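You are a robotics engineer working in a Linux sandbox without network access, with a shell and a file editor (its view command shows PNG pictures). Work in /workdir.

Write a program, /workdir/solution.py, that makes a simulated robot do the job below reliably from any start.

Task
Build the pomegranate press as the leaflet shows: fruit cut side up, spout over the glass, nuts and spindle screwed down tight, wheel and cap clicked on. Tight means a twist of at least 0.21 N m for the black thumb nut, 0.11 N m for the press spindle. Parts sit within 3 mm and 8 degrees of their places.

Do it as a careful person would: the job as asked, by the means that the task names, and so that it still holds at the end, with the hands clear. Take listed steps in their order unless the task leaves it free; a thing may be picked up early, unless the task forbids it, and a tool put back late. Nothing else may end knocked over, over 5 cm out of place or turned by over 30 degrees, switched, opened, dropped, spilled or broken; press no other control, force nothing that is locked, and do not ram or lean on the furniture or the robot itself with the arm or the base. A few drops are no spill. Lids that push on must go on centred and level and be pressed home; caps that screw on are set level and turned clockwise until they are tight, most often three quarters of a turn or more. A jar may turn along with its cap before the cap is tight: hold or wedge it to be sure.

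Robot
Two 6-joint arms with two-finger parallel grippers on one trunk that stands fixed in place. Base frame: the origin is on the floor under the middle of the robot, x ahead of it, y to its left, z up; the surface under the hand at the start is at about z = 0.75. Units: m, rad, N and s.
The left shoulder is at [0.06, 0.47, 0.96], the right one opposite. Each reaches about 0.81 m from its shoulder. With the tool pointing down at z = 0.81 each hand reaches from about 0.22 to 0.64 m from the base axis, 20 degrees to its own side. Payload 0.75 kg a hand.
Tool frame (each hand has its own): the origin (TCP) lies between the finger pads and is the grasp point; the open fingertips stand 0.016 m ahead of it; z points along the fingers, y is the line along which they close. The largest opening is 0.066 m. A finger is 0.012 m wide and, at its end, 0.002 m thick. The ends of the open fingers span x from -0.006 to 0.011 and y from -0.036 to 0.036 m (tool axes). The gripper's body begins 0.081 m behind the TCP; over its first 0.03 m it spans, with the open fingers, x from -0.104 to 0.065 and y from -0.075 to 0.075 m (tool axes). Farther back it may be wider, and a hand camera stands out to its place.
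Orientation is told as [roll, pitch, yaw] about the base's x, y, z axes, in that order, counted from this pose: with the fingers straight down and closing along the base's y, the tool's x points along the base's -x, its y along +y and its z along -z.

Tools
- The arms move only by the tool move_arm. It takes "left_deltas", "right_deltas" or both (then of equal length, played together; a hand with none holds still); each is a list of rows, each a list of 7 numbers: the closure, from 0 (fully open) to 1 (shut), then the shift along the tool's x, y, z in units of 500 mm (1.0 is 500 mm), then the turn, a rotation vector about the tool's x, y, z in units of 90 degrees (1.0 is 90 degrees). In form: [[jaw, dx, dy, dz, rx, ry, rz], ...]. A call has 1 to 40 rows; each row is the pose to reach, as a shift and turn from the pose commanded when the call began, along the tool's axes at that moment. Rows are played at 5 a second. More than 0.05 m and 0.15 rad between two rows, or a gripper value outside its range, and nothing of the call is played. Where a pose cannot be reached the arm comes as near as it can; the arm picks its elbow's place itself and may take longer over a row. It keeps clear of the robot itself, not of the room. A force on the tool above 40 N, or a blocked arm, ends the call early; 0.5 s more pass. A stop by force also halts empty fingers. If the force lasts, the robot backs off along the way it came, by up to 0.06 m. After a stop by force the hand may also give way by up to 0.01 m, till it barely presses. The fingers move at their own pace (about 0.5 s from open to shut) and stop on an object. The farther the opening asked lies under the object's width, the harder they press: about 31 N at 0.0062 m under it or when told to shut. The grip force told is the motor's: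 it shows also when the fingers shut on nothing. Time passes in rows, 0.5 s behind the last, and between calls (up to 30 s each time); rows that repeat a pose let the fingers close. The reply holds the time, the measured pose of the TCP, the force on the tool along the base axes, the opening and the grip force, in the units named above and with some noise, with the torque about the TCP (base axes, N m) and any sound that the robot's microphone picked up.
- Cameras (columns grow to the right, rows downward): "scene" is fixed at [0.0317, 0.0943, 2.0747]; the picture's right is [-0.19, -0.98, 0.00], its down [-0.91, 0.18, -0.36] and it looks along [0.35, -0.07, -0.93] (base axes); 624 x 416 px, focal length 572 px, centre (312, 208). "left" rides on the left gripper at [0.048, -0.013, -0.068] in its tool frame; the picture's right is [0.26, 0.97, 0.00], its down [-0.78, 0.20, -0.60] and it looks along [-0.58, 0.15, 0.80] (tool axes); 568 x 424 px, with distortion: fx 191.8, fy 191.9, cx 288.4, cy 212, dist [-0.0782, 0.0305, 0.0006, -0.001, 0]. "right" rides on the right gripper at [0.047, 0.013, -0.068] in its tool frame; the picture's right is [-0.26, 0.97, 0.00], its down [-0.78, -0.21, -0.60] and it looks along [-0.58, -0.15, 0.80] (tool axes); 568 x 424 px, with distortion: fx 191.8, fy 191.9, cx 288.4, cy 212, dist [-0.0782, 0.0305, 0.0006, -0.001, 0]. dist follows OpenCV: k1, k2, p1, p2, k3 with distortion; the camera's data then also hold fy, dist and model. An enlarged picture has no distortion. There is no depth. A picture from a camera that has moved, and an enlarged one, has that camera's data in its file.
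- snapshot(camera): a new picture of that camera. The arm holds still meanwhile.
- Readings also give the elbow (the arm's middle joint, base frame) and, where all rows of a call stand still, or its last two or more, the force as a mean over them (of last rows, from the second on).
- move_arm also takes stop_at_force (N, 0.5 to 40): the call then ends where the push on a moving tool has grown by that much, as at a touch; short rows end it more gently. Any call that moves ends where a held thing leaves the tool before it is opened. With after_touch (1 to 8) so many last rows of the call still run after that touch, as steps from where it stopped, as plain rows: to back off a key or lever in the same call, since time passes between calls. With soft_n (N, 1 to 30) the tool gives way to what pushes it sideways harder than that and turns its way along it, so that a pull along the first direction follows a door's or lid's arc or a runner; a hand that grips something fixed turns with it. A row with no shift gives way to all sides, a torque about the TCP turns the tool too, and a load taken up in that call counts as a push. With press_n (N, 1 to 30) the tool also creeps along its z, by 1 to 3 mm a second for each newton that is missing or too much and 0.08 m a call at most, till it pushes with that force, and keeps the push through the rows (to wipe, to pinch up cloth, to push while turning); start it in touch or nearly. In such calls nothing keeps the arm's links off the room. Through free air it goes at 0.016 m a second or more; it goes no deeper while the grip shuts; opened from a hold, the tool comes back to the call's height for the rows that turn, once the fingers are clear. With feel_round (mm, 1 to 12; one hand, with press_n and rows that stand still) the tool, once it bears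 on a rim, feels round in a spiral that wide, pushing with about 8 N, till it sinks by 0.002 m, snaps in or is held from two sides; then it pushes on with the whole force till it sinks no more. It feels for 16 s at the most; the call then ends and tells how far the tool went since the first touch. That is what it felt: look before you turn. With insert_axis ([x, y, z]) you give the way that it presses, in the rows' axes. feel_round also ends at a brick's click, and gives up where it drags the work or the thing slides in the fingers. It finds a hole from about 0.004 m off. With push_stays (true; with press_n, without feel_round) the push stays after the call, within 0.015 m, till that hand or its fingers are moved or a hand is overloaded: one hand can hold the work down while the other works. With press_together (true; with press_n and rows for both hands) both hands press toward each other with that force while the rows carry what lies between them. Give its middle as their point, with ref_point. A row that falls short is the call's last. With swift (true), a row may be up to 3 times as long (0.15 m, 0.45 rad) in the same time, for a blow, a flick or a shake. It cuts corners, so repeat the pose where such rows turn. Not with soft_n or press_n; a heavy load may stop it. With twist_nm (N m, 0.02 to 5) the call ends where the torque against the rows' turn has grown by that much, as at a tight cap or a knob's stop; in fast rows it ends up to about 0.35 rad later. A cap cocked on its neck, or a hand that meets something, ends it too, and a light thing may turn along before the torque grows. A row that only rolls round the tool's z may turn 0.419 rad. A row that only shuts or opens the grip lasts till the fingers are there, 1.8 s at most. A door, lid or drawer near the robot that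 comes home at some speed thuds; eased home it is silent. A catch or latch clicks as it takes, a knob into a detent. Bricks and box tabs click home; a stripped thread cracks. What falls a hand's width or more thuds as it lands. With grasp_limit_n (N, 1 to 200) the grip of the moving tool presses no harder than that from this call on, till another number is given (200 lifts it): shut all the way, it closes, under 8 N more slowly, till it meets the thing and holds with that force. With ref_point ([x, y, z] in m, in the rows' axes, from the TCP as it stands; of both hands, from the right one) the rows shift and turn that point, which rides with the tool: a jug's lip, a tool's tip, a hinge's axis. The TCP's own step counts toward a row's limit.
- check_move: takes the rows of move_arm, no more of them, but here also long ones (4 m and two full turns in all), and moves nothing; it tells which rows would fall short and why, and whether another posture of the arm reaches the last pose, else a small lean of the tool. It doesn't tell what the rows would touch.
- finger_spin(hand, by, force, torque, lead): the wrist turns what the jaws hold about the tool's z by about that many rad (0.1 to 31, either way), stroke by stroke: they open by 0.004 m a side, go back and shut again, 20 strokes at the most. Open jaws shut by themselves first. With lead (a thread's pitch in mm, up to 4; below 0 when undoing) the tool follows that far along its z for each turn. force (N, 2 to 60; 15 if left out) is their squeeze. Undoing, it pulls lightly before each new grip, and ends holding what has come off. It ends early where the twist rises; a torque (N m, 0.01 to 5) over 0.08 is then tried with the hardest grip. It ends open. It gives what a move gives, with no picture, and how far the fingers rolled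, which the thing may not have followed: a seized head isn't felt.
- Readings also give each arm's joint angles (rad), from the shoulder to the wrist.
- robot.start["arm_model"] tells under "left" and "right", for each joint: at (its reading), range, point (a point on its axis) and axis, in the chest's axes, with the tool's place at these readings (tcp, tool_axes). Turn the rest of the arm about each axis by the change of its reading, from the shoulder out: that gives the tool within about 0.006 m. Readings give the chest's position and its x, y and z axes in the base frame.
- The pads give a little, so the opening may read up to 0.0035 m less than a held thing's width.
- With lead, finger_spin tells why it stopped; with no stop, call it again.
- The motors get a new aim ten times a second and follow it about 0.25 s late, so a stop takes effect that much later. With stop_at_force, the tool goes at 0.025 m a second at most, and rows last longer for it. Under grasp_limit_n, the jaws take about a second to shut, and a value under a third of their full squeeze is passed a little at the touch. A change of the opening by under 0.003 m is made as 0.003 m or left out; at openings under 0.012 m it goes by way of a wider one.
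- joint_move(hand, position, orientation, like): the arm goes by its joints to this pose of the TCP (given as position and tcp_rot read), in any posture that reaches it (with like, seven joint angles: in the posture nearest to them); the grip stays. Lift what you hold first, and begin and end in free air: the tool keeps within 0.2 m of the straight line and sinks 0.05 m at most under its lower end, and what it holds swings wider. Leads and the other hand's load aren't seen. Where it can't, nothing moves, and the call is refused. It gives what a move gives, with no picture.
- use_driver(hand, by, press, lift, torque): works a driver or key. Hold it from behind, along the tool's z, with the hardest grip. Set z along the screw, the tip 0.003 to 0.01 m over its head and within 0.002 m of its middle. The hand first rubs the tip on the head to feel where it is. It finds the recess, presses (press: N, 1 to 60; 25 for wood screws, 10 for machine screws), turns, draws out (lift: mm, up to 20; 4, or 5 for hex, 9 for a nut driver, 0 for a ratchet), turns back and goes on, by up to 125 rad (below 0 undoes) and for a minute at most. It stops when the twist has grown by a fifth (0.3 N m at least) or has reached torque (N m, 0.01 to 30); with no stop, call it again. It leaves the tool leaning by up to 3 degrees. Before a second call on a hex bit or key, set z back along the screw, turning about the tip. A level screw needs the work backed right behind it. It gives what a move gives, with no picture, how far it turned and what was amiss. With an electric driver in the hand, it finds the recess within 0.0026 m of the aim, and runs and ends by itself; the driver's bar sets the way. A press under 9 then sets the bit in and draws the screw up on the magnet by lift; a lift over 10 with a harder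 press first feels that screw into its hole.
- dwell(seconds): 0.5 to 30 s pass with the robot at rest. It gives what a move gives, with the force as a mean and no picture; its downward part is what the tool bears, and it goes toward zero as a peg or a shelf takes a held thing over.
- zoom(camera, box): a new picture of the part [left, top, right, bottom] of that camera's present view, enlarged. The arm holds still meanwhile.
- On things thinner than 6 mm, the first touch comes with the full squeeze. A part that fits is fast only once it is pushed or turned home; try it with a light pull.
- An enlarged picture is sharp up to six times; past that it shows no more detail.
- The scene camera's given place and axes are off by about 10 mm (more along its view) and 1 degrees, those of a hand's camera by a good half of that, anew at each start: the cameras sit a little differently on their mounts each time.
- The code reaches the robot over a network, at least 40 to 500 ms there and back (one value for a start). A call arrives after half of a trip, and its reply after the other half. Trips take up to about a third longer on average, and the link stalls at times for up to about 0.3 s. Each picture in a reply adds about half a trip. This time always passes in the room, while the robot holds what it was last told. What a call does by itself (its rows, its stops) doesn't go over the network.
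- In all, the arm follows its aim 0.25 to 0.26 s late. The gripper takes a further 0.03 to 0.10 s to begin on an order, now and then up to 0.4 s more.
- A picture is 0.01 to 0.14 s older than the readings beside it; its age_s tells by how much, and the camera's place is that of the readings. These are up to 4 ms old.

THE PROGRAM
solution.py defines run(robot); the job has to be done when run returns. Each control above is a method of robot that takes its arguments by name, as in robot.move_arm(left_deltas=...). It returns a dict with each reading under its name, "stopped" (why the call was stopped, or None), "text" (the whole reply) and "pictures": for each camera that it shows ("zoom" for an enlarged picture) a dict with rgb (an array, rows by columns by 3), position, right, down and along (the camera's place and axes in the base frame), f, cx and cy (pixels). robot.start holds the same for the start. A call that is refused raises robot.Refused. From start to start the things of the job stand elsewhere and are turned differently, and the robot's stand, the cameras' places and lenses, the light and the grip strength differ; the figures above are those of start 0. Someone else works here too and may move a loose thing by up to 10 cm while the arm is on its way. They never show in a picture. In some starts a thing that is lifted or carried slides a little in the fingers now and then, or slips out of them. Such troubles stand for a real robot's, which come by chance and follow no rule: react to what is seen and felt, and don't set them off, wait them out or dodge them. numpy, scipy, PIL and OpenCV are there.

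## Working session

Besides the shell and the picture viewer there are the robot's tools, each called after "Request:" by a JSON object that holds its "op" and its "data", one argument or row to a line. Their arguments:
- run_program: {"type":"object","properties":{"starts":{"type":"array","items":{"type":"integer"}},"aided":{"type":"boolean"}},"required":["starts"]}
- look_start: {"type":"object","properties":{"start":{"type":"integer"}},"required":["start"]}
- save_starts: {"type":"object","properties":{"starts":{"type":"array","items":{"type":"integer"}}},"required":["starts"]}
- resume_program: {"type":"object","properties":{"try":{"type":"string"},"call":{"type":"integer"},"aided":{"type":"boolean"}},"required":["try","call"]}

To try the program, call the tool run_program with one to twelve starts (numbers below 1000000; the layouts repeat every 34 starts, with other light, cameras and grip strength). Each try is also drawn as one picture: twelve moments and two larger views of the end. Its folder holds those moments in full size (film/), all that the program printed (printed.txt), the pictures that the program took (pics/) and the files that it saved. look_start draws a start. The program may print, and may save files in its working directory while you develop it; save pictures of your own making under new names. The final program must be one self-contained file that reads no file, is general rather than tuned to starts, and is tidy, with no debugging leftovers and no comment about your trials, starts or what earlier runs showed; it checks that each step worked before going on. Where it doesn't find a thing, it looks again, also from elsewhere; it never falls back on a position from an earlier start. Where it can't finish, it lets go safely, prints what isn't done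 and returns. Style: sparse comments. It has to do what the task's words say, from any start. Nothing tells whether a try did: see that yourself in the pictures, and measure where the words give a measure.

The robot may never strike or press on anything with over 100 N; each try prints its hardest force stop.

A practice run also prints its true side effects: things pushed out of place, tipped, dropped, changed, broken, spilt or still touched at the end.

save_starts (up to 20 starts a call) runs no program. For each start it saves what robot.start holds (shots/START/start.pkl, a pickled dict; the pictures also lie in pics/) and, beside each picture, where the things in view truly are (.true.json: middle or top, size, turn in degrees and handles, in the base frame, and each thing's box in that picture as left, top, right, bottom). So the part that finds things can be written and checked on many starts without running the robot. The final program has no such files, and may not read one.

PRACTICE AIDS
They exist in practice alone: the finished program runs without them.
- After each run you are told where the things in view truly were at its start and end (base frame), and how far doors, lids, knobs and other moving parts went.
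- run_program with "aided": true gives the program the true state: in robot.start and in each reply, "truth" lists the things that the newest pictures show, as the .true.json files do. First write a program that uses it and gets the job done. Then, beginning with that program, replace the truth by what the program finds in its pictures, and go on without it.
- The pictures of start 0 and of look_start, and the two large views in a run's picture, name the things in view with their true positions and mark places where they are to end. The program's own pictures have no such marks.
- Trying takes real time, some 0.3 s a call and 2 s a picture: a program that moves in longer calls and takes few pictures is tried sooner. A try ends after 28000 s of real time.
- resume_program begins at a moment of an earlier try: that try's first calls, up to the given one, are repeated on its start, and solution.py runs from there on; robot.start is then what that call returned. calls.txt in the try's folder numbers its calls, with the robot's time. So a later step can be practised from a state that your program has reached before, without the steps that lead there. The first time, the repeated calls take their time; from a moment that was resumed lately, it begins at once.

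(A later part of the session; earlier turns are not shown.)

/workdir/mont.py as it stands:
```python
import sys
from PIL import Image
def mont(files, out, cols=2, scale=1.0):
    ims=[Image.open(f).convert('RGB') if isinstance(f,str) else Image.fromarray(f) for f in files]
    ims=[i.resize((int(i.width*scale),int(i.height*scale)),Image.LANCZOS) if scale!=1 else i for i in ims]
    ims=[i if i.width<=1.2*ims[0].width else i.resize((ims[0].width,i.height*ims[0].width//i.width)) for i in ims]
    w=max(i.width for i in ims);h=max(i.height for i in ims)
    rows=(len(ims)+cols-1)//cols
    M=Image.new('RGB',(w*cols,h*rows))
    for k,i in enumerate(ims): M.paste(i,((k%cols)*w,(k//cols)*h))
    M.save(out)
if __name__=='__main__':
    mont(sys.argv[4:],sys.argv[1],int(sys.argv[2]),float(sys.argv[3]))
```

```bash
cd /workdir && cat src/h_cell.py
```

```text
# ---------------------------------------------------------------- the workplace

TRUNK = np.array([[0, 0, 0.18, 0.7, 0, 0, 0, 0.85, 1, 0]] + [[0.06, y, 0, 0, 0.1, 0, 0, 1.04, 1, 0] for y in (-0.47, 0.47)])
PARTS = ["glass", "strainer", "pan", "disc", "fruit", "basket", "plate", "column", "column", "crossbar",
         "washer", "washer", "nut", "nut", "spindle", "wheel", "cap"]


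class Cell:
    """Knows the arms, the cameras and where the things are."""

    def __init__(self, robot):
        self.robot = robot
        self.arms = [Arm(robot, side) for side in HANDS]
        self.camera = FixedCamera(robot.start["pictures"]["scene"])
        self.calibration = Calibration([*self.arms, self.camera])
        self.base = Thing("base")
        self.things = [self.base]
        self.clutter, self.rack, self.ground = TRUNK, None, None

    def obstacles(self, *without):
        standing = [t for t in self.things if t.T is not None and t.holder is None and t not in without]
        return np.vstack([self.clutter] + [t.obstacles() for t in standing])

    def rest(self, arm):
        return arm.readings(hand_pose((0.15, -0.62 * arm.sign, 1.08), -0.9 * arm.sign, 0))

    def park(self, arm):
        if norm(arm.q - self.rest(arm)) > 0.1:
            self.travel(arm, self.rest(arm), False)

    def travel(self, arm, goal, alone=True, **options):
        for other in self.arms:
            if alone and other is not arm:
                self.park(other)
        legs = route(arm, arm.q, goal, self.obstacles(), arm.opening, arm.load(), **options)
        if legs is None:
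            raise Trouble(f"no free way for the {arm.side} arm")
        arm.follow(legs)

    def make_room(self):
        for arm in self.arms:
            up = lifted(arm, arm.q, 1.06) or [arm.q]
            arm.follow([up, list(np.linspace(up[-1], self.rest(arm), 40))])

    def viewpoints(self, arm, place, marks):
        """Joint readings, well above everything near a place, from which the hand's camera shows these marks."""
        random, found, hand = np.random.default_rng(1), [], fingers(FULL_OPENING, 3)
        for _ in range(4000):
            point = place + random.uniform((-0.26, -0.22, 0.25), (0, 0.22, 0.32))
            T = hand_pose(point, random.uniform(-2.2, 2.2), random.uniform(-35, 50) * DEG)
            q = arm.readings(T) if 0.28 < point[0] < 0.6 else None
            if q is None or q[2] < 0.6 or abs(q[3]) > 1.3 or abs(q[5]) > 2.6 or q[4] < 0.4:
                continue
            local = apply(inv(arm.camera(q)[0]), marks)
            if (np.abs(local[:, :2]) < (0.95, 0.75) * local[:, 2:]).all():
                if hand.hides(apply(inv(T), marks), arm.mount[:3, 3]).mean() < 0.1:
                    found.append(q)
        return [q for q in found[:200] if clearance(arm, q, self.obstacles(), FULL_OPENING) > 0.04]

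    def sight_base(self, arm):
        calibration, place = self.calibration, len(self.calibration.places) - 1
        T, doubt = calibration.places[place], calibration.doubt(arm, arm.q, place)
        blur = 2 * norm(doubt[:3]).max()
        view = arm.look(np.vstack([apply(T, BASE.corners) + d for d in np.r_[np.eye(3), -np.eye(3)] * blur]), 1.05)
        fit = locate([(view, arm.blockers())], BASE, T, doubt, 6)
        keep(view, [(BASE, fit.T)], "cal")  #DBG
        log(f"sight {arm.side} score {fit.score:.2f} n {fit.count} surprise {fit.surprise:.1f} {mmdeg(offset(T, fit.T))}")  #DBG
        if fit.score < 0.32 or fit.count < 60:
            return False
        calibration.add(arm, arm.q, place, view, fit)
        self.base.T = calibration.places[place]
        return True

    def sight_fingers(self, arm):
        shape = Shape(*fingers(arm.opening).solids[::2])
        view = arm.look(apply(arm.T, [(x, y, z) for x in (-0.01, 0.02) for y in (-0.045, 0.045) for z in (-0.015, 0.02)]))
        fit = locate([(view, ())], shape, arm.T, self.calibration.doubt(arm, arm.q, None))
        keep(view, [(shape, fit.T)], "fingers")  #DBG
        log(f"fingers {arm.side} score {fit.score:.2f} n {fit.count} surprise {fit.surprise:.1f} {mmdeg(offset(arm.T, fit.T))}")  #DBG
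        if fit.score > 0.4:
            self.calibration.add(arm, arm.q, None, view, fit)

    def calibrate(self, arm, views=7):
        """Looks at the base from the postures that tell the most about the arm's errors."""
        calibration, done = self.calibration, 0
        options = self.viewpoints(arm, self.base.T[:3, 3], apply(self.base.T, self.base.kind.skin[::9]))

        def worth(q):
            C, target, J = calibration.chain_of(arm, q, len(calibration.places) - 1)
            far = norm(C[:3, 3] - target[:3, 3]) / 0.3
            J = np.linalg.solve(spread(0.5 * far ** 2, 0.15 * far), J)
            return np.linalg.slogdet(np.eye(6) + J @ calibration.covariance @ J.T)[1] - 0.2 * norm(q - arm.q)

        for _ in range(min(views + 5, len(options))):
            q = options.pop(max(range(len(options)), key=lambda k: worth(options[k])))
            self.travel(arm, q, gap=0.035)
            done += self.sight_base(arm)
            if done in (4, 6):
                self.sight_fingers(arm)
            if done == views:
                return calibration.weed()
        raise Trouble(f"the {arm.side} camera does not find the base")

    def get_bearings(self):
        self.make_room()
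        view = overview(self.robot, self.camera)
        fit = find_base(TopView(view))
        if fit is None:
            raise Trouble("the base is not to be seen")
        self.calibration.new_place(fit.T)
        self.calibration.add(self.camera, None, len(self.calibration.places) - 1, view, fit)
        self.base.T = self.calibration.places[-1]
        for arm in self.arms:
            self.calibrate(arm)
        self.rack = Thing("rack", level(find_rack(self.look_over()).T))
        self.things += [self.rack] + [Thing(name) for name in PARTS]
        for name, seats in RACK_SEATS.items():
            for thing, at in zip(self.named(name), seats):
                thing.mount(self.rack, frame(np.array(at) * MM))

    def named(self, name):
        return [thing for thing in self.things if thing.name == name]

    def look_over(self):
        for arm in self.arms:
            self.park(arm)
        view = overview(self.robot, self.camera)
        keep(view, [], "over")  #DBG
        return TopView(view)

    def assembly(self, carrier, skip=None):
        """The shape of the base or the rack with all that sits on it, and those things."""
        things = [t for t in self.things if t.parent is carrier and t is not skip]
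        return Shape(*carrier.kind.shape.solids, *[Posed(t.kind.shape, t.pose) for t in things]), things

    def follow_up(self, top, carrier, finder):
        """Notices when the base or the rack has been moved."""
        shape, _ = self.assembly(carrier)
        fit = top.fit(shape, level(carrier.T), shift=3, turn=1)
        log(f"  {carrier.name} {fit.score:.2f} {mmdeg(offset(level(carrier.T), fit.T))}")  #DBG
        anew = finder(top) if fit.score < 0.4 else None
        if anew is not None:
            anew = top.fit(shape, level(anew.T), shift=3, turn=1)
            log(f"  {carrier.name} anew {anew.score:.2f} {mmdeg(offset(level(carrier.T), anew.T))}")  #DBG
            fit = anew if anew.score > fit.score + 0.1 else fit
        move = offset(carrier.T, fit.T)
        if fit.score > 0.3 and (norm(move[:2]) > 5 * MM or abs(move[5]) > 2 * DEG):
            carrier.T = level(fit.T)

    def search(self, thing):
        """Looks for a thing with the hands' cameras, first where the press and the rack hide the table from above."""
        eye, known = self.camera.nominal[:3, 3], [t for t in self.things if t.T is not None]
        behind = [level(t.T)[:3, 3] + 0.11 * unit((t.T[:3, 3] - eye) * (1, 1, 0)) for t in (self.base, self.rack)]
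        for place in behind + [np.array([0.48, y, TABLE]) for y in (0.35, 0.05, -0.25)]:
            marks = place + [0.06 * heading(a) for a in range(6)]

            def worth(option):
                C = option[0].camera(option[1])[0]
                hidden = np.any([t.kind.shape.hides(apply(inv(t.T), marks), apply(inv(t.T), C[:3, 3])) for t in known], 0)
                return unit(C[:3, 3] - place)[2] - C[2, 2] - hidden.mean()

            options = [(arm, q) for arm in self.arms for q in self.viewpoints(arm, place + (0.1, 0, 0), marks)[:40]]
            if options:
                arm, q = max(options, key=worth)
                self.travel(arm, q, gap=0.035)
                view = arm.look(place + 2.5 * (marks - place))
                keep(view, [], "search")  #DBG
                for found in survey(TopView(view), [thing], known):
                    thing.T = found.T
                    return
        raise Trouble(f"the {thing.name} is not to be seen")

    def take_stock(self):
        """Finds the loose parts anew; one that is hidden from above is taken to be where it was last seen."""
        top = self.look_over()
        self.follow_up(top, self.base, find_base)
        self.follow_up(top, self.rack, find_rack)
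        loose = [t for t in self.things if t.name in PARTS and t.parent is None]
        known = [t for t in self.things if t not in loose]
        found, hidden = survey(top, loose, known), top.cover([t for t in known if t is not self.rack])
        pairs = [(1 if old.T is None else norm(offset(old.T, new.T)[:3]), old, new)
                 for old in loose for new in found if old.name == new.name]
        for _, old, new in sorted(pairs, key=lambda pair: pair[0]):
            if old in loose and new in found:
                if old.T is None or not lies(new.T) or norm(apply(inv(old.T) @ new.T, new.kind.skin) - new.kind.skin).max() > 0.012:
                    old.T = new.T
                loose.remove(old)
                found.remove(new)
        for thing in loose:
            if thing.T is not None and hidden[top.cover([thing], 0)].sum() < 0.25 * top.cover([thing], 0).sum():
                thing.T = None
            if thing.T is None:
                self.seek_in_seats(top, thing)
            log(f"not found {thing.name} {thing.T is not None}")  #DBG
        self.clutter = np.vstack([TRUNK, find_clutter(top, [t for t in self.things if t.T is not None])])
        self.ground = Ground(top)

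    def seek_in_seats(self, top, thing):
        """Looks whether a lost thing has fallen back onto the rack or into its place on the press."""
        places = [(self.rack, frame(np.array(at) * MM)) for at in RACK_SEATS.get(thing.name, ())]
        places += [(self.base, thing.seat.start())] if thing.seat else []
        others = [t for t in self.things if t.T is not None]
        for parent, pose in places:
            if not any(t.name == thing.name and norm(offset(t.T, parent.T @ pose)[:3]) < 0.01 for t in others):
                score = top.fit(thing.kind.shape, parent.T @ pose, others, turn=3.0 if thing.kind.symmetry else 0.0).score
                log(f"  in seat {thing.name} {parent.name} {score:.2f}")  #DBG
                if score > 0.42:
                    return thing.mount(parent, pose)

    def blockers(self, arm, *skip):
        return arm.blockers() + [(t.kind.shape, t.T) for t in self.things if t.T is not None and t not in skip]

    def aim(self, arm, thing, margin):
        corners = apply(thing.T, thing.kind.skin)
        return arm.look(np.vstack([corners + d for d in np.r_[np.eye(3), -np.eye(3)] * margin]), 1.05)

    def sight(self, arm, thing, shift, turn, view=None, pivot=None):
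        """Fits a thing to a picture of the hand's camera; shift and turn tell how sure its pose is, about a pivot."""
        view = view or self.aim(arm, thing, 2.5 * max(shift) * MM)
        pivot = frame(apply(thing.T, (0, 0, thing.kind.at))) if pivot is None else pivot
        doubt = lever(pivot[:3, 3], thing.T[:3, 3]) @ spread(shift, turn, pivot[:3, :3])
        blockers = self.blockers(arm, thing)
        fit = locate([(view, blockers)], thing.kind.shape, thing.T, doubt)
        if fit.score < 0.5:
            wider = locate_widely(view, blockers, thing.kind.shape, thing.T, 4 * doubt)
            log(f"  wider {fit.score:.2f} {wider.score:.2f} n {fit.count} {wider.count} {mmdeg(offset(fit.T, wider.T))}")  #DBG
            fit = wider if wider.score > fit.score + 0.12 and wider.count > 0.6 * fit.count else fit
        keep(view, [(thing.kind.shape, fit.T)], thing.name)  #DBG
        log(f"  sight {thing.name} score {fit.score:.2f} n {fit.count} surprise {fit.surprise:.1f} {mmdeg(offset(thing.T, fit.T))}")  #DBG
        return fit

    def sight_press(self, arm, shift=2.0, turn=0.4, views=(), skip=None):
        """Measures the base, with all that is built on it, where the hand's camera sees it now."""
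        shape, built = self.assembly(self.base, skip)
        views = [self.aim(arm, self.base, 2 * shift * MM), *views]
        blockers = self.blockers(arm, self.base, *built)
        prior, middle = level(self.base.T), self.base.T[:3, 3] + 0.1 * UP
        doubt = lever(middle, prior[:3, 3]) @ spread([shift, shift, 2], [0.4, 0.4, turn])
        fit = locate([(view, blockers) for view in views], shape, prior, doubt, 2)
        [keep(view, [(shape, fit.T)], "press") for view in views[::2]]  #DBG
        log(f"  sight press score {fit.score:.2f} n {fit.count} surprise {fit.surprise:.1f} {mmdeg(offset(prior, fit.T))}")  #DBG
        if fit.score < 0.25:
            raise Trouble("the press is not where it was")
        self.base.T = fit.T
```

```bash
cd /workdir && cat src/e_arm.py
```

```text
# ---------------------------------------------------------------- arms

TOOL_LENGTH = 0.1997
UPPER_ARM, FOREARM = np.array([0.06, 0.0, 0.3]), 0.3
JOINT_LOW = np.array([-3.0, -1.78, 0.1, -3.0, -1.8, -3.0])
JOINT_HIGH = np.array([3.0, 1.2, 3.05, 3.0, 2.16, 3.0])
DEAD_BAND = np.array([2.5, 5.2, 5.4, 1.8, 2.6, 1.5]) * 1e-3
FULL_OPENING = 0.066
DOWN = np.diag([-1.0, 1.0, -1.0])


def camera_pose(picture):
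    u, _, v = np.linalg.svd(np.stack([picture["right"], picture["down"], picture["along"]], 1))
    return frame(picture["position"], u @ v)


class Chain:
    """The geometry of one arm, with the errors of its joint readings and of its camera's mount."""

    def __init__(self, side, start):
        self.side, self.sign = side, 1 if side == "right" else -1
        self.shoulder = np.array([0.06, -0.47 * self.sign, 0.96])
        self.nominal_mount = inv(self.read_pose(start)) @ camera_pose(start["pictures"][side])
        self.guess = np.r_[np.zeros(7), -3e-3, np.zeros(8)]
        self.errors = self.guess.copy()
        self.doubt = np.diag(np.r_[np.array([25, 15, 20, 45, 35, 35, 0.5, 3, 7, 5]) * 1e-3, np.zeros(6)])
        self.doubt[10:, 10:] = spread([4, 4, 10], 0.5, self.nominal_mount[:3, :3])

    def read_pose(self, reply):
        turn = Rotation.from_euler("xyz", reply[self.side + "_tcp_rot"]).as_matrix()
        return frame(reply[self.side + "_position"], turn @ DOWN)

    def links(self, q):
        """The tool's pose, and a point on each joint's axis and that axis."""
        s = self.sign
        waist = rz(s * q[0])
        upper = waist @ ry(q[1])
        fore = upper @ ry(q[2])
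        roll = fore @ rz(s * q[3])
        pitch = roll @ ry(q[4])
        elbow = self.shoulder + upper @ UPPER_ARM
        wrist = elbow + fore[:, 2] * FOREARM
        points = np.array([self.shoulder, self.shoulder, elbow, wrist, wrist, wrist])
        axes = np.array([s * UP, waist[:, 1], waist[:, 1], s * fore[:, 2], roll[:, 1], s * pitch[:, 2]])
        return frame(wrist + pitch[:, 2] * TOOL_LENGTH, pitch @ rz(s * q[5])), points, axes

    def joints(self, T, near=None):
        w = T[:3, 3] - T[:3, 2] * TOOL_LENGTH - self.shoulder
        upper, crank = norm(UPPER_ARM), math.atan2(UPPER_ARM[0], UPPER_ARM[2])
        cosine = (w @ w - upper ** 2 - FOREARM ** 2) / (2 * upper * FOREARM)
        if abs(cosine) > 1:
            return None
        bend, azimuth = math.acos(cosine), math.atan2(w[1], w[0])
        lift = math.atan2(math.hypot(w[0], w[1]), w[2]) - math.atan2(FOREARM * math.sin(bend), upper + FOREARM * cosine)
        M = (rz(azimuth) @ ry(lift + bend)).T @ T[:3, :3]
        roll, spin = math.atan2(M[1, 2], M[0, 2]), math.atan2(M[2, 1], -M[2, 0])
        pitch = math.acos(min(1.0, max(-1.0, M[2, 2])))
        if abs(wrap(roll - (0 if near is None else self.sign * near[3]))) > (2.2 if near is None else math.pi / 2):
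            roll, pitch, spin = wrap(roll + math.pi), -pitch, wrap(spin + math.pi)
        return np.array([self.sign * azimuth, lift - crank, bend + crank, self.sign * roll, pitch, self.sign * spin])

    def loads(self, q):
        """The torque of the arm's own weight on the four joints that sag."""
        T, points, axes = self.links(q)
        masses = np.array([0.35 * points[1] + 0.65 * points[2], (points[2] + points[3]) / 2,
                           points[3] + 0.07 * T[:3, 2] - 0.015 * T[:3, 0]])
        borne = np.array([[0.8, 0.8, 0.9], [0, 0.8, 0.9], [0, 0, 0.9], [0, 0, 0.9]])
        arms = borne @ masses - borne.sum(1)[:, None] * points[1:5]
        return 9.81 * (arms[:, 0] * axes[1:5, 1] - arms[:, 1] * axes[1:5, 0])

    def misreading(self, q):
        error = self.errors[:6].copy()
        error[1:5] += self.errors[6:10] * self.loads(q)
        return error

    @property
    def mount(self):
        return nudged(self.nominal_mount, self.errors[10:])

    def tool(self, q):
        """Where the tool truly is at these joint readings."""
        return self.links(q + self.misreading(q))[0]

    def readings(self, T, near=None):
        """The joint readings that put the tool truly at T, or None beyond reach."""
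        q = self.joints(T, near)
        if q is None:
            return None
        q = q - self.misreading(q - self.errors[:6])
        bent = q[2] > math.atan2(UPPER_ARM[0], UPPER_ARM[2]) + 0.17
        return q if bent and (q > JOINT_LOW).all() and (q < JOINT_HIGH).all() else None

    def camera(self, q):
        """The camera's true pose, and how it moves with each of the errors."""
        T, points, axes = self.links(q + self.misreading(q))
        C = T @ self.mount
        J = np.r_[np.cross(axes, C[:3, 3] - points).T, axes.T]
        return C, np.c_[J, J[:, 1:5] * self.loads(q), np.kron(np.eye(2), T[:3, :3])]


class FixedCamera:
    def __init__(self, picture):
        self.lens, self.nominal = picture, camera_pose(picture)
        self.guess, self.errors = np.zeros(6), np.zeros(6)
        self.doubt = spread([10, 10, 25], 1.0, self.nominal[:3, :3])

    def camera(self, _):
        return nudged(self.nominal, self.errors), np.eye(6)


class Calibration:
    """Fits the errors of both arms and all three cameras to sightings of the base and of the fingers."""

    def __init__(self, devices):
        self.devices, self.sightings, self.places = devices, [], []
        ends = np.cumsum([len(d.guess) for d in devices])
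        self.slots = {d: slice(end - len(d.guess), end) for d, end in zip(devices, ends)}
        self.size = ends[-1]
        self.covariance = None

    def new_place(self, T):
        self.places.append(level(T))
        self.solve()

    def chain_of(self, device, q, place):
        """The camera's pose, the target's pose, and how the target as seen strays from it with each unknown."""
        C, motion = device.camera(q)
        J = np.zeros((6, self.size + 6 * len(self.places)))
        if place is None:
            target, motion = C @ inv(device.mount), motion * (np.arange(motion.shape[1]) >= 10)
        else:
            target = self.places[place]
            J[:, self.size + 6 * place:self.size + 6 * place + 6] = -np.eye(6)
        J[:, self.slots[device]] = lever(C[:3, 3], target[:3, 3]) @ motion
        return C, target, J

    def doubt(self, device, q, place):
        C, target, J = self.chain_of(device, q, place)
        slack = lever(C[:3, 3], target[:3, 3]) @ spread(0.5, 0.15)
        return root(J @ self.covariance @ J.T + slack @ slack.T)

    def add(self, device, q, place, view, fit):
        M = lever(view.eye, fit.T[:3, 3])
        floor = M @ (spread(0.25, 0.05) if place is not None else spread(0.15, 0.1))
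        if isinstance(device, FixedCamera):
            floor = spread(0.3, 0.05)
        info = fit.info @ np.linalg.inv(np.eye(6) + floor @ floor.T @ fit.info)
        weight = root((info + info.T) / 2).T @ np.kron(np.eye(2), view.T[:3, :3])
        self.sightings.append((device, q, place, inv(view.T) @ fit.T, weight))
        self.solve()

    def weed(self):
        self.sightings = [s for s, misfit in zip(self.sightings, self.misfits) if misfit < 5]
        self.solve()

    def solve(self):
        n = self.size + 6 * len(self.places)
        flat = 1 / np.array([0.1, 0.1, 0.7 * MM, 0.03 * DEG, 0.03 * DEG, 0.5]) ** 2
        for step in range(6):
            H, g = np.zeros((n, n)), np.zeros(n)
            for device, slot in self.slots.items():
                H[slot, slot] = np.linalg.inv(device.doubt @ device.doubt.T)
                g[slot] = H[slot, slot] @ (device.guess - device.errors)
            for k, T in enumerate(self.places):
                slot = slice(self.size + 6 * k, self.size + 6 * k + 6)
                H[slot, slot] = np.diag(flat)
                g[slot] = flat * offset(T, level(T))
            self.misfits = []
            for device, q, place, seen, weight in self.sightings:
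                C, target, J = self.chain_of(device, q, place)
                W = weight @ np.kron(np.eye(2), C[:3, :3].T)
                r, J = W @ offset(target, C @ seen), W @ J
                trust = 1 / (1 + r @ r / 25) if step > 1 else 1.0
                H += trust * J.T @ J
                g -= trust * J.T @ r
                self.misfits.append(norm(r))
            self.covariance = np.linalg.inv(H)
            change = self.covariance @ g
            for device, slot in self.slots.items():
                device.errors = device.errors + change[slot]
            self.places = [nudged(T, d) for T, d in zip(self.places, change[self.size:].reshape(-1, 6))]


class Arm(Chain):
    """Moves one arm by wanted joint readings, leading each joint by the dead band of its friction."""

    def __init__(self, robot, side):
        super().__init__(side, robot.start)
        self.robot, self.lens = robot, robot.start["pictures"][side]
        self.lag, self.jaw = np.zeros(6), 0.0
        self.held, self.as_taken, self.gripped, self.clicked = None, None, 0.0, False
        self.read(robot.start)

    def read(self, reply):
        near = np.delete(np.array(reply[self.side + "_joint angles"], float), 2)
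        q = self.joints(self.read_pose(reply), near)
        self.q = near if q is None or np.abs(q - near).max() > 0.1 else q
        self.opening = reply[self.side + "_grip_width"]
        self.force = np.array(reply[self.side + "_contact_force"])
        self.reply = reply
        self.clicked |= any(sound in reply["text"].partition("heard:")[2] for sound in ("snap", "click"))
        log(f"    {self.side} {self.T[:3, 3] * 1e3} w {self.opening * 1e3:.1f} F {self.force} {said(reply)}")  #DBG

    @property
    def T(self):
        return self.tool(self.q)

    def load(self):
        return None if self.held is None else apply(self.held.pose, self.held.kind.skin)

    def band(self, q):
        """How far each joint trails its aim for its friction, which grows with its load."""
        return DEAD_BAND + np.r_[0, np.abs(self.loads(q)[:2]) * (1.05e-3, 0.5e-3), 0, 0, 0]

    def rows(self, path):
        """The rows that take the arm through these joint readings, and the joint aim that they end on."""
        origin = inv(self.links(self.q + self.lag)[0])
        lead, last, rows = self.lag, self.q, []
        for q in path:
            band = self.band(q)
            lead = np.clip(lead, -band, band)
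            pace = np.minimum(np.abs(q - last) / 1.5e-3, 1 if norm(q - last) < 0.04 else 0.5)
            lead = lead + (band * np.sign(q - last) - lead) * pace
            T, last = origin @ self.links(q + lead)[0], q
            rows.append([self.jaw, *(T[:3, 3] / 0.5), *(rotvec(T[:3, :3]) / (math.pi / 2))])
        return rows, last + lead

    def took(self, reply, aim=None, free=False):
        self.read(reply)
        short = f"{self.side} hand out of reach" in reply["text"]
        self.lag = np.zeros(6) if aim is None or short or reply["stopped"] else aim - self.q
        if self.held and (self.opening < 0.5 * self.gripped or "left the tool" in str(reply["stopped"])):
            thing, self.held = self.held, None
            thing.lose("has left the fingers")
        if aim is not None and not reply["stopped"] and (short or free):
            miss = offset(self.links(self.q)[0], self.links(aim)[0])
            if norm(miss[:3]) > 0.035 or norm(miss[3:]) > 0.15:
                raise Trouble(f"the {self.side} arm has fallen short of its way")

    def relax(self, share=1.0, dragged=0):
        """A free joint trails its aim by its dead band if it was just dragged along, and never by more."""
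        band = self.band(self.q)
        self.lag += share * (np.where(dragged, dragged * band, np.clip(self.lag, -band, band)) - self.lag)

    def play(self, path, free=True, **options):
        while path:
            turn = np.cumsum(norm(np.diff([self.q] + path, axis=0)))
            count = max(1, min(40, int((turn < 2.2).sum())))
            part, path, before = path[:count], path[count:], self.q
            rows, aim = self.rows(part)
            self.took(self.robot.move_arm(**{self.side + "_deltas": rows}, **options), aim, free)
            if self.reply["stopped"]:
                if free and "stop_at_force" not in options:
                    raise Trouble(f"the {self.side} arm was stopped: {self.reply['stopped']}")
                return
            if free:
                went, least = (self.q - part[-6], 5e-3) if count > 5 else (self.q - before, 0.8e-3)
                way = np.sign(aim - part[-1])
                self.relax(min(0.25 + 1.5 * turn[count - 1], 1), way * (way * went > least))

    def paced(self, legs, speed):
        """One joint reading per row along the legs, easing in and out of each."""
        path = []
        for leg in legs:
            poses = [self.links(q)[0] for q in leg]
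            moves = np.array([offset(A, B) for A, B in zip(poses, poses[1:])])
            swings = np.abs(np.diff(leg, axis=0)) / 0.14
            # With the elbow nearly straight, its friction reads as a large force on the tool.
            swings[:, 1:3] *= np.maximum(1.3 / (np.array(leg)[1:, 2:3] - 0.15), 1)
            cost = np.max([norm(moves[:, :3]) / speed, norm(moves[:, 3:]) / 0.1, swings.max(1)], 0)
            marks = np.r_[0, np.cumsum(cost + 1e-9)]
            if marks[-1] < 0.01:
                continue
            count = int(marks[-1] + 2.0)
            strides = np.minimum(1, 0.4 * np.minimum(np.arange(count) + 1, count - np.arange(count)))
            while strides.sum() < marks[-1]:
                strides = np.insert(strides, count // 2, 1)
            stops = np.cumsum(strides) / strides.sum() * marks[-1]
            path += list(np.array([np.interp(stops, marks, joint) for joint in np.transpose(leg)]).T)
        return path

    def follow(self, legs, speed=0.032, **options):
        path = self.paced(legs, speed)
        if path:
            self.play(path + path[-1:], **options)

    def leg(self, q, B, turns=0):
        """Joint readings from q to the pose B, the wrist going straight and the tool turning about the vertical."""
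        A = self.tool(q)
        swing = yaw_of(B @ inv(A)) + turns * math.tau
        lean = rotvec(rz(-swing) @ B[:3, :3] @ A[:3, :3].T)
        start, end = (T[:3, 3] - T[:3, 2] * TOOL_LENGTH for T in (A, B))
        count = int(max(norm(end - start) / 0.012, (abs(swing) + norm(lean)) / 0.07)) + 1
        path = [q]
        for s in np.arange(1, count + 1) / count:
            R = rz(s * swing) @ rot(s * lean) @ A[:3, :3]
            q = self.readings(frame(start + s * (end - start) + R[:, 2] * TOOL_LENGTH, R), q)
            if q is None or np.abs(q - path[-1]).max() > 0.45:
                return None
            path.append(q)
        return path

    def line(self, T, speed=0.02, **options):
        leg = self.leg(self.q, T)
        if leg is None:
            raise Trouble(f"the {self.side} arm cannot go there")
        self.follow([leg], speed, **options)

    def stray(self, T, point):
        """What is left to go to T, told at a point that rides with the tool."""
        now = self.T
        return np.r_[apply(T, point) - apply(now, point), rotvec(T[:3, :3] @ now[:3, :3].T)]

    def settle(self, T, point=(0, 0, 0.01), within=0.6 * MM, rise=0.0, slack=1.5 * MM, tries=5):
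        """Closes in on T in small steps, coming down from `rise` above it, till the point is in place."""
        for step in range(tries):
            gap = self.stray(T, point)
            if norm(gap[:2]) < within and abs(gap[2]) < slack and norm(gap[3:]) < 0.8 * DEG:
                break
            if gap[2] < -slack:
                gap[2] = min(gap[2] + max(0.0, rise - (step + 1) * 2 * MM), 0)
            elif gap[2] < slack:
                gap[2] = -0.3 * MM
            gap[3:] *= 0.6
            now = self.T
            q = self.readings(nudged(now, lever(apply(now, point), now[:3, 3]) @ gap), self.q)
            if q is None:
                break
            self.play([q, q])
        log(f"settle {step} {np.round(self.stray(T, point) / np.repeat([MM, DEG], 3), 1)}")  #DBG
        return norm(self.stray(T, point)[:2])

    def roll(self, angle, step, lead=0.0, **options):
        """Turns the tool about its own axis, advancing by `lead` a turn; tells how far the wrist has gone."""
        turns = np.linspace(0, angle, math.ceil(abs(angle) / step) + 1)
        rows = [[self.jaw, 0, 0, a / math.tau * lead / 0.5, 0, 0, a / (math.pi / 2)] for a in turns[1:]]
        before, aim = self.q[5], self.q + self.lag
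        ahead = self.joints(self.links(aim)[0] @ frame((0, 0, angle / math.tau * lead)), aim)
        aim = np.r_[(aim if ahead is None else ahead)[:5], aim[5] + self.sign * angle]
        self.took(self.robot.move_arm(**{self.side + "_deltas": rows}, **options), aim)
        return self.sign * (self.q[5] - before)

    def set_jaw(self, opening, force=None):
        self.jaw = float(np.clip(1 - opening / FULL_OPENING, 0, 1))
        options = {} if force is None else {"grasp_limit_n": force}
        self.read(self.robot.move_arm(**{self.side + "_deltas": [[self.jaw, 0, 0, 0, 0, 0, 0]] * (1 if force is None else 2)}, **options))

    def look(self, points, margin=1.15):
        """An enlarged picture of the hand's camera that takes in these points."""
        lens, size = self.lens, np.array(self.lens["rgb"].shape[1::-1])
        local = apply(inv(self.camera(self.q)[0]), points)
        slope = np.clip(local[:, :2] / np.maximum(local[:, 2:], 0.02), -1.3, 1.3)
        r2 = np.minimum((slope ** 2).sum(1, keepdims=True), 1.5)
        pixels = slope * (1 + lens["dist"][0] * r2 + lens["dist"][1] * r2 ** 2) * lens["f"] + (lens["cx"], lens["cy"])
        share = np.clip((np.ptp(pixels, axis=0) * margin / size).max(), 1 / 6, 0.75)
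        corner = np.clip((pixels.min(0) + pixels.max(0) - share * size) / 2, 0, (1 - share) * size)
        window = [int(v) for v in (*corner, *(corner + share * size))]
        for _ in range(3):
            before = self.links(self.q)[0]
            reply = self.robot.zoom(camera=self.side, box=window)
            picture = reply["pictures"]["zoom"]
            seen = camera_pose(picture) @ inv(self.nominal_mount)
            q = self.joints(seen, self.q)
            self.q = self.q if q is None else q
            if norm(offset(before, seen)[:3]) < 0.5 * MM:
                break
        return View(picture, self.camera(self.q)[0])

    def covers(self, points):
        """Which of these points, given in the tool's frame, lie in the picture of the hand's camera."""
        local = apply(inv(self.mount), points)
        return (np.abs(local[:, :2]) < (1.15, 0.95) * local[:, 2:]).all(1)

    def blockers(self):
        return [(fingers(self.opening, 1.5), self.T)]
```

```bash
cd /workdir && grep -H "^fingers" runs/046_start*/log.txt | cut -c1-170; ls runs/046_start53/k | grep fingers
```

```text
runs/046_start17/log.txt:fingers left score 0.63 n 220 surprise 3.7 [-0.4 -0.9  0.8 -0.2  0.   0.5]
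runs/046_start17/log.txt:fingers left score 0.68 n 230 surprise 2.4 [ 0.  -0.1  0.1 -0.1 -0.2  0.2]
runs/046_start17/log.txt:fingers right score 0.70 n 216 surprise 4.7 [-0.9  0.8  0.   0.2 -0.1 -0.1]
runs/046_start17/log.txt:fingers right score 0.60 n 219 surprise 0.5 [-0.2 -0.   0.1  0.1  0.1  0. ]
runs/046_start20/log.txt:fingers left score 0.70 n 192 surprise 18.4 [-2.2  1.   3.6 -0.  -0.1  0. ]
runs/046_start20/log.txt:fingers left score 0.73 n 202 surprise 2.0 [-0.1 -0.3  0.2 -0.2 -0.  -0. ]
runs/046_start20/log.txt:fingers right score 0.54 n 223 surprise 6.6 [ 0.3  0.3  0.1  0.3  0.5 -0.8]
runs/046_start20/log.txt:fingers right score 0.68 n 225 surprise 2.4 [ 0.1  0.   0.2  0.2 -0.2 -0.2]
runs/046_start21/log.txt:fingers left score 0.64 n 203 surprise 6.9 [ 0.1 -0.4  1.7  0.  -0.3 -0.1]
runs/046_start21/log.txt:fingers left score 0.56 n 208 surprise 1.8 [-0.1  0.   0.3 -0.1 -0.2  0. ]
runs/046_start21/log.txt:fingers right score 0.66 n 214 surprise 12.0 [-2.2  2.  -0.5 -0.  -0.3 -0.2]
runs/046_start21/log.txt:fingers right score 0.61 n 215 surprise 0.7 [-0.2  0.2  0.2  0.  -0.1 -0.1]
runs/046_start22/log.txt:fingers left score 0.58 n 233 surprise 4.4 [-0.9  0.5  0.9 -0.3 -0.2 -0.5]
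runs/046_start22/log.txt:fingers left score 0.59 n 235 surprise 4.8 [-0.1 -0.   0.1 -0.1 -0.3  0.2]
runs/046_start22/log.txt:fingers right score 0.50 n 230 surprise 12.4 [-2.1 -0.5 -0.6  0.5  0.  -0.5]
runs/046_start22/log.txt:fingers right score 0.70 n 216 surprise 25.1 [-0.1 -0.8  2.7 -0.1 -0.1  0.2]
runs/046_start23/log.txt:fingers left score 0.66 n 230 surprise 2.7 [-0.3  0.3 -0.4 -0.1 -0.2 -0. ]
runs/046_start23/log.txt:fingers left score 0.70 n 230 surprise 0.8 [-0.1  0.1 -0.1 -0.1 -0.  -0. ]
runs/046_start23/log.txt:fingers right score 0.55 n 235 surprise 3.4 [-1.5  0.1 -0.7  0.  -0.2  0. ]
runs/046_start23/log.txt:fingers right score 0.54 n 237 surprise 0.3 [-0.   0.  -0.2  0.   0.   0. ]
runs/046_start24/log.txt:fingers left score 0.63 n 214 surprise 3.6 [-0.6  0.3  0.4 -0.1 -0.2  0.2]
runs/046_start24/log.txt:fingers left score 0.68 n 215 surprise 2.1 [0.  0.  0.  0.1 0.2 0. ]
runs/046_start24/log.txt:fingers right score 0.54 n 249 surprise 8.4 [-0.7  0.9 -1.9  0.1 -0.3  0.2]
runs/046_start24/log.txt:fingers right score 0.54 n 242 surprise 2.5 [-0.   0.2 -0.   0.3 -0.   0. ]
runs/046_start25/log.txt:fingers left score 0.67 n 226 surprise 2.9 [-0.4 -0.3  0.2 -0.1 -0.3 -0. ]
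runs/046_start25/log.txt:fingers left score 0.64 n 228 surprise 1.4 [-0.  -0.1  0.1 -0.2 -0.  -0. ]
runs/046_start25/log.txt:fingers right score 0.67 n 232 surprise 5.2 [-0.4  0.5 -1.   0.1 -0.2  0. ]
runs/046_start25/log.txt:fingers right score 0.64 n 232 surprise 0.7 [-0.1 -0.1  0.   0.1  0.1  0. ]
runs/046_start26/log.txt:fingers left score 0.66 n 218 surprise 1.1 [-0.8 -0.5 -0.3 -0.  -0.1  0. ]
runs/046_start26/log.txt:fingers left score 0.58 n 221 surprise 0.5 [-0.  -0.1 -0.  -0.  -0.1  0. ]
runs/046_start26/log.txt:fingers right score 0.56 n 235 surprise 16.9 [ 1.4 -0.9 -2.8  0.3  0.3  0.3]
runs/046_start26/log.txt:fingers right score 0.59 n 225 surprise 1.7 [-0.1  0.  -0.4  0.1 -0.1 -0. ]
runs/046_start40/log.txt:fingers left score 0.63 n 251 surprise 2.7 [ 0.2 -0.4 -0.3 -0.  -0.3  0.1]
runs/046_start40/log.txt:fingers left score 0.64 n 249 surprise 0.7 [ 0.1 -0.1 -0.  -0.  -0.1 -0. ]
runs/046_start40/log.txt:fingers right score 0.71 n 231 surprise 6.4 [-0.9  0.5 -0.1  0.3 -0.2  0.7]
runs/046_start40/log.txt:fingers right score 0.67 n 233 surprise 2.0 [ 0.1  0.2  0.   0.1 -0.2 -0.1]
runs/046_start48/log.txt:fingers left score 0.56 n 245 surprise 4.1 [-0.2 -0.8 -0.1  0.  -0.2 -0.5]
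runs/046_start48/log.txt:fingers left score 0.58 n 246 surprise 2.4 [-0.  -0.1  0.1 -0.1 -0.2  0.1]
runs/046_start48/log.txt:fingers right score 0.57 n 244 surprise 6.3 [-0.7  1.1 -1.2  0.1 -0.2  0.6]
runs/046_start48/log.txt:fingers right score 0.59 n 244 surprise 0.7 [-0.1  0.1  0.   0.1 -0.1  0. ]
runs/046_start49/log.txt:fingers left score 0.60 n 225 surprise 2.6 [-0.  -0.1  0.2 -0.2 -0.2  0.1]
runs/046_start49/log.txt:fingers left score 0.73 n 225 surprise 1.8 [-0.1 -0.2 -0.1 -0.2 -0.1 -0. ]
runs/046_start49/log.txt:fingers right score 0.64 n 246 surprise 5.8 [-0.7  0.9 -1.6  0.  -0.3  0.4]
runs/046_start49/log.txt:fingers right score 0.63 n 244 surprise 1.7 [ 0.1  0.2 -0.   0.1 -0.2  0. ]
runs/046_start53/log.txt:fingers left score 0.63 n 225 surprise 1.9 [-0.3  0.3 -0.5 -0.1 -0.1 -0.5]
runs/046_start53/log.txt:fingers left score 0.62 n 221 surprise 1.1 [ 0.  -0.  -0.1 -0.  -0.1  0. ]
runs/046_start53/log.txt:fingers right score 0.35 n 238 surprise 15.3 [-3.3 -0.3 -1.2  0.   0.2  1.2]
runs/046_start53/log.txt:fingers right score 0.35 n 237 surprise 18.8 [-2.1  2.6 -0.9  0.1  0.2  1.2]
005_fingers.jpg
005_fingers.pkl
008_fingers.jpg
008_fingers.pkl
014_fingers.jpg
014_fingers.pkl
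017_fingers.jpg
017_fingers.pkl
```

```bash
cd /workdir && cat src/d_vision.py && cat vw.py && python mont.py /tmp/m.png 2 1.0 runs/046_start53/k/014_fingers.jpg runs/046_start53/k/017_fingers.jpg runs/046_start22/k/01*_fingers.jpg
```

```text
# ---------------------------------------------------------------- fitting shapes to pictures

class View:
    """An undistorted picture, the pose of its camera and the colour gradients in it."""

    def __init__(self, picture, T):
        self.rgb, self.T, self.f = np.asarray(picture["rgb"])[..., :3], T, picture["f"]
        self.centre = np.array([picture["cx"], picture["cy"]]) - 0.5
        self.size = np.array(self.rgb.shape[1::-1])
        self.smooth = cv2.GaussianBlur(self.rgb.astype(np.float32), (0, 0), 1.0)
        self.gx, self.gy = gradients(self.smooth)
        self.grain = max(1.0, 2.5 * float(np.median(np.sqrt((self.gx ** 2 + self.gy ** 2).sum(2)))))
        self.maps = {}

    @property
    def eye(self):
        return self.T[:3, 3]

    def halved(self):
        cx, cy = (self.centre + 0.5) / 2
        rgb = cv2.resize(self.rgb, None, fx=0.5, fy=0.5, interpolation=cv2.INTER_AREA)
        return View({"rgb": rgb, "f": self.f / 2, "cx": cx, "cy": cy}, self.T)

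    def pixels(self, points):
        local = apply(inv(self.T), points)
        return local[..., :2] / np.maximum(local[..., 2:], 1e-3) * self.f + self.centre

    def steeliness(self, blur):
        """For each pixel: 1 on bright metal, -1 on warm colours like the table's, 0 on dark grey."""
        r, g, b = np.moveaxis(np.log(cv2.GaussianBlur(self.smooth, (0, 0), blur) + 4), 2, 0)
        wood = (r - b > 0.35) & (r - g < 0.5)
        warmth, light = (np.median((r - b)[wood]), np.median(g[wood])) if wood.mean() > 0.02 else (0.7, np.median(g))
        grey = np.clip((warmth - r + b - 0.1) / 0.4, 0, 1)
        return np.float32(grey * np.clip((g - light + 0.9) / 0.4, 0, 1) - 1 + grey)

    def ray(self, pixel):
        return unit(self.T[:3, :3] @ np.r_[(pixel - self.centre) / self.f, 1])

    def inside(self, pixels, margin=3):
        return ((pixels >= margin) & (pixels < self.size - 1 - margin)).all(-1)

    def linearise(self, points, tangents):
        """Pixels, edge normals, and how far each edge moves along its normal when its point moves."""
        local = apply(inv(self.T), points)
        slope = local[:, :2] / local[:, 2:]
        along = tangents @ self.T[:3, :3]
        along = unit(along[:, :2] - slope * along[:, 2:])
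        normals = np.c_[-along[:, 1], along[:, 0]]
        gain = np.c_[normals, -(normals * slope).sum(1)] * self.f / local[:, 2:]
        return slope * self.f + self.centre, normals, gain @ self.T[:3, :3].T

    def nearest_edges(self, pixels, normals, width):
        """Distance along each normal to the likeliest edge, and how well that edge supports the point."""
        steps = np.arange(-int(2.5 * width) - 2, int(2.5 * width) + 3)
        along = np.c_[normals[:, 1], -normals[:, 0]]
        gx = gy = 0
        for slide in (-2, 0, 2):
            at = ((pixels + slide * along)[:, None] + steps[:, None] * normals[:, None]).astype(np.float32)
            gx = gx + cv2.remap(self.gx, at, None, cv2.INTER_LINEAR) / 3
            gy = gy + cv2.remap(self.gy, at, None, cv2.INTER_LINEAR) / 3
        nx, ny = normals[:, 0, None, None], normals[:, 1, None, None]
        across, askew = norm(gx * nx + gy * ny), norm(gx * ny - gy * nx)[:, 1:-1]
        before, peak, after = across[:, :-2], across[:, 1:-1], across[:, 2:]
        place = steps[1:-1] + np.clip(0.5 * (after - before) / np.maximum(2 * peak - before - after, 1e-6), -1, 1)
        support = peak ** 2 / (peak ** 2 + self.grain ** 2 + (3 * askew) ** 2) * ((peak >= before) & (peak > after))
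        support *= np.exp(-0.5 * (place / width) ** 2)
        best = np.arange(len(pixels)), support.argmax(1)
        return place[best], support[best]

    def edge_maps(self, shrink):
        """For each of twelve directions, how much each pixel of the shrunk picture lies on such an edge."""
        if shrink not in self.maps:
            small = cv2.resize(self.smooth, None, fx=1 / shrink, fy=1 / shrink, interpolation=cv2.INTER_AREA)
            self.maps[shrink] = oriented_edges(small)
        return self.maps[shrink]


def gradients(image):
    return cv2.Sobel(image, cv2.CV_32F, 1, 0, scale=0.125), cv2.Sobel(image, cv2.CV_32F, 0, 1, scale=0.125)


def oriented_edges(image):
    gx, gy = gradients(image)
    xx, yy, xy = (gx * gx).sum(2), (gy * gy).sum(2), (gx * gy).sum(2)
    grain = max(1.0, 9 * float(np.median(xx + yy)))
    maps = []
    for a in np.arange(12) * math.pi / 12:
        c, s = math.cos(a), math.sin(a)
        across = np.maximum(c * c * xx + s * s * yy + 2 * c * s * xy, 0)
        crest = across / (cv2.dilate(across, np.ones((3, 3))) + 1e-6)
        strength = across / (across + grain + 6 * np.maximum(xx + yy - across, 0)) * np.sqrt(crest)
        maps.append(strength - 0.6 * cv2.blur(strength, (9, 9)))
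    return maps


def outline(view, shape, T, blockers=(), spacing=7.0, margin=3):
    """The points of a shape's edges that the view shows, and their tangents, in the shape's frame."""
    eye = apply(inv(T), view.eye)
    depth = max((apply(T, shape.middle) - view.eye) @ view.T[:3, 2], 0.04)
    points, tangents = shape.edges(eye, spacing * depth / view.f)
    outer = apply(T, points)
    keep = view.inside(view.pixels(outer), margin) & ((outer - view.eye) @ view.T[:3, 2] > 0.02)
    keep &= np.abs((unit(points - eye) * tangents).sum(1)) < 0.96
    points, tangents = points[keep], tangents[keep]
    for other, pose in [(shape, T), *blockers]:
        keep = ~other.hides(apply(inv(pose) @ T, points), apply(inv(pose), view.eye))
        points, tangents = points[keep], tangents[keep]
    return points, tangents


class Fit:
    """A pose, the share of its outline found in the pictures, and what the pictures tell about it."""

    def __init__(self, T, score=0.0, count=0, info=np.zeros((6, 6)), pull=np.zeros(6), surprise=0.0):
        self.T, self.score, self.count, self.info, self.pull, self.surprise = T, score, count, info, pull, surprise

    @property
    def merit(self):
        return self.score - 0.002 * self.surprise


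def refine(sights, shape, prior, doubt, T, widths=(4, 3, 2, 2, 1.3, 1, 1)):
    """Pulls a shape's pose onto the edges in the sights, which are pairs of a view and what may block it."""
    u = np.linalg.lstsq(doubt, offset(prior, T), rcond=1e-6)[0]
    for k, width in enumerate(widths):
        T = nudged(prior, doubt @ u)
        if k % 4 == 0:
            outlines = [outline(view, shape, T, blockers) for view, blockers in sights]
        info, pull, supports = np.zeros((6, 6)), np.zeros(6), []
        for (view, _), (points, tangents) in zip(sights, outlines):
            if len(points) < 8:
                continue
            outer = apply(T, points)
            pixels, normals, gain = view.linearise(outer, tangents @ T[:3, :3].T)
            gap, support = view.nearest_edges(pixels, normals, width)
            J = np.c_[gain, np.cross(outer - T[:3, 3], gain)]
            weight = support / max(1.0, support.sum() / 40) / (0.7 * width) ** 2
            info += J.T @ (J * weight[:, None])
            pull += J.T @ (gap * weight)
            supports.append(support)
        if not supports:
            return Fit(T)
        step = np.linalg.solve(doubt.T @ info @ doubt + np.eye(len(u)), doubt.T @ pull - u)
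        u = u + step
    supports = np.concatenate(supports)
    return Fit(nudged(prior, doubt @ u), supports.mean(), len(supports), info, pull - info @ doubt @ step, u @ u)


def guesses(view, blockers, shape, prior, doubt, count):
    """Slides the outline over the picture, for a spread of poses, and returns the poses that match best."""
    points, tangents = outline(view, shape, prior, blockers, 10)
    if len(points) < 8:
        return []
    outer = apply(prior, points)
    base = view.pixels(outer)
    flow = np.stack([view.pixels(apply(nudged(prior, d * 0.01), points)) - base for d in doubt.T], -1) * 100
    slide = flow.mean(0)
    warp = (flow - slide).reshape(-1, flow.shape[2])
    _, sizes, modes = np.linalg.svd(warp / math.sqrt(len(points)), full_matrices=False)
    reach = 3 * norm(slide).max()
    shrink = int(np.clip(max(reach / 25, sizes[0] / 2), 2, 4))
    span = int(min(reach, 260) / shrink) + 2
    maps = [cv2.copyMakeBorder(m, *[2 * span] * 4, cv2.BORDER_CONSTANT, value=0.1) for m in view.edge_maps(shrink)]
    counts = np.minimum((2.2 * sizes[:3] / (1.3 * shrink)).astype(int), (6, 2, 1)[:len(sizes)])
    grid = np.stack(np.mgrid[-span:span + 1, -span:span + 1][::-1], -1) * shrink
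    steer = slide.T @ np.linalg.inv(slide @ slide.T + np.eye(2))
    found = []
    for index in itertools.product(*[range(-n, n + 1) for n in counts]):
        u = (np.array(index) * 2.2 / (counts + 0.5)) @ modes[:len(counts)]
        u = u - steer @ (slide @ u)
        T = nudged(prior, doubt @ u)
        pixels, normals, _ = view.linearise(apply(T, points), tangents @ T[:3, :3].T)
        pixels = np.clip(pixels, -shrink * (span - 1), view.size + shrink * (span - 3))
        bins = np.round(np.arctan2(normals[:, 1], normals[:, 0]) / math.pi * 12).astype(int) % 12
        total = np.zeros(grid.shape[:2], np.float32)
        for (x, y), b in zip(np.round((pixels + 0.5) / shrink - 0.5).astype(int) + span, bins):
            total += maps[b][y:y + 2 * span + 1, x:x + 2 * span + 1]
        trials = u + grid @ steer.T
        total = total / len(points) - 0.002 * (trials ** 2).sum(-1)
        peaks = np.argwhere(total == maximum_filter(total, 5))
        for y, x in peaks[np.argsort(-total[tuple(peaks.T)])[:count]]:
            found.append((total[y, x], nudged(prior, doubt @ trials[y, x])))
    return [T for _, T in sorted(found, key=lambda item: -item[0])[:count]]


def locate(sights, shape, prior, doubt, count=4):
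    """Finds a shape near its prior pose; doubt is the square root of that pose's covariance."""
    starts = [prior] + [T for view, blockers in sights for T in guesses(view, blockers, shape, prior, doubt, count)]
    best = max((refine(sights, shape, prior, doubt, T) for T in starts), key=lambda fit: fit.merit)
    return refine(sights, shape, prior, doubt, best.T, (1.5, 1, 1))


def locate_widely(view, blockers, shape, prior, doubt, levels=2):
    """Like locate, but also tries what is found in coarser pictures."""
    fits = [locate([(view, blockers)], shape, prior, doubt, 8)]
    if levels:
        rough = locate_widely(view.halved(), blockers, shape, prior, doubt, levels - 1).T
        starts = [rough] + guesses(view, blockers, shape, rough, doubt / 4, 4)
        fits += [refine([(view, blockers)], shape, prior, doubt, T) for T in starts]
    return max(fits, key=lambda fit: fit.merit)


def lying(point, yaw, slope, kind):
    """The pose of a long thing whose grip is at the point, its top end toward yaw and raised by the slope."""
    return frame(point, rz(yaw) @ ry(math.pi / 2 - slope)) @ frame((0, 0, -kind.at))


def match_metal(sights, kind, centre, sigma, rounds=9):
    """Lays a turned metal thing's silhouette on images of steeliness. Its place is: grip point, yaw and slope."""
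    inner, outer = [], []
    for *_, radius, _, low, high in kind.room:
        for z in np.arange(low + MM, high, 2 * MM):
            inner += [(z, u * (radius - 2 * MM)) for u in np.linspace(-1, 1, int(radius / MM / 2.5) + 1)]
            outer += [(z, side * (radius + 1.5 * MM)) for side in (-1, 1)]
        outer += [(z, side * (radius - 4 * MM)) for z in (low - 2.5 * MM, high + 2.5 * MM) for side in (-1, 1)] * 2
    along, across = np.array(inner + outer).T - [[kind.at], [0]]
    weights = np.r_[np.full(len(inner), 0.5 / len(inner)), np.full(len(outer), -0.5 / len(outer))]
    random, mean, cover = np.random.default_rng(0), np.array(centre, float), np.diag(np.square(sigma))
    for _ in range(rounds):
        trials = random.multivariate_normal(mean, cover, 1500)
        yaw, slope = trials[:, 3:].T
        axis = np.c_[np.cos(yaw) * np.cos(slope), np.sin(yaw) * np.cos(slope), np.sin(slope)]
        scores = 0
        for view, image in sights:
            side = unit(np.cross(axis, trials[:, :3] - view.eye))
            pixels = view.pixels(trials[:, None, :3] + along[:, None] * axis[:, None] + across[:, None] * side[:, None])
            scores = scores + cv2.remap(image, np.float32(pixels), None, cv2.INTER_LINEAR) @ weights / len(sights)
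        best = np.argsort(0.004 * np.square((trials - centre) / sigma).sum(1) - scores)[:40]
        if np.ptp(trials[best, 3]) > 2:
            best = best[abs(wrap(trials[best, 3] - trials[best[0], 3])) < 0.6]
            trials[best, 3] = trials[best[0], 3] + wrap(trials[best, 3] - trials[best[0], 3])
        mean = trials[best].mean(0)
        scatter = trials[best] - mean
        cover = 1.5 * scatter.T @ scatter / len(best) + 0.05 * cover
    return Fit(lying(mean[:3], *mean[3:], kind), float(scores[best[0]]))
exec(open('/workdir/st.py').read())
def view_of(path):
    d=pickle.load(open(path,'rb')); d['rgb']=cv2.imdecode(d['jpg'],1)
    v=View(d,d['T']); v.poses=d['poses']; return v
```

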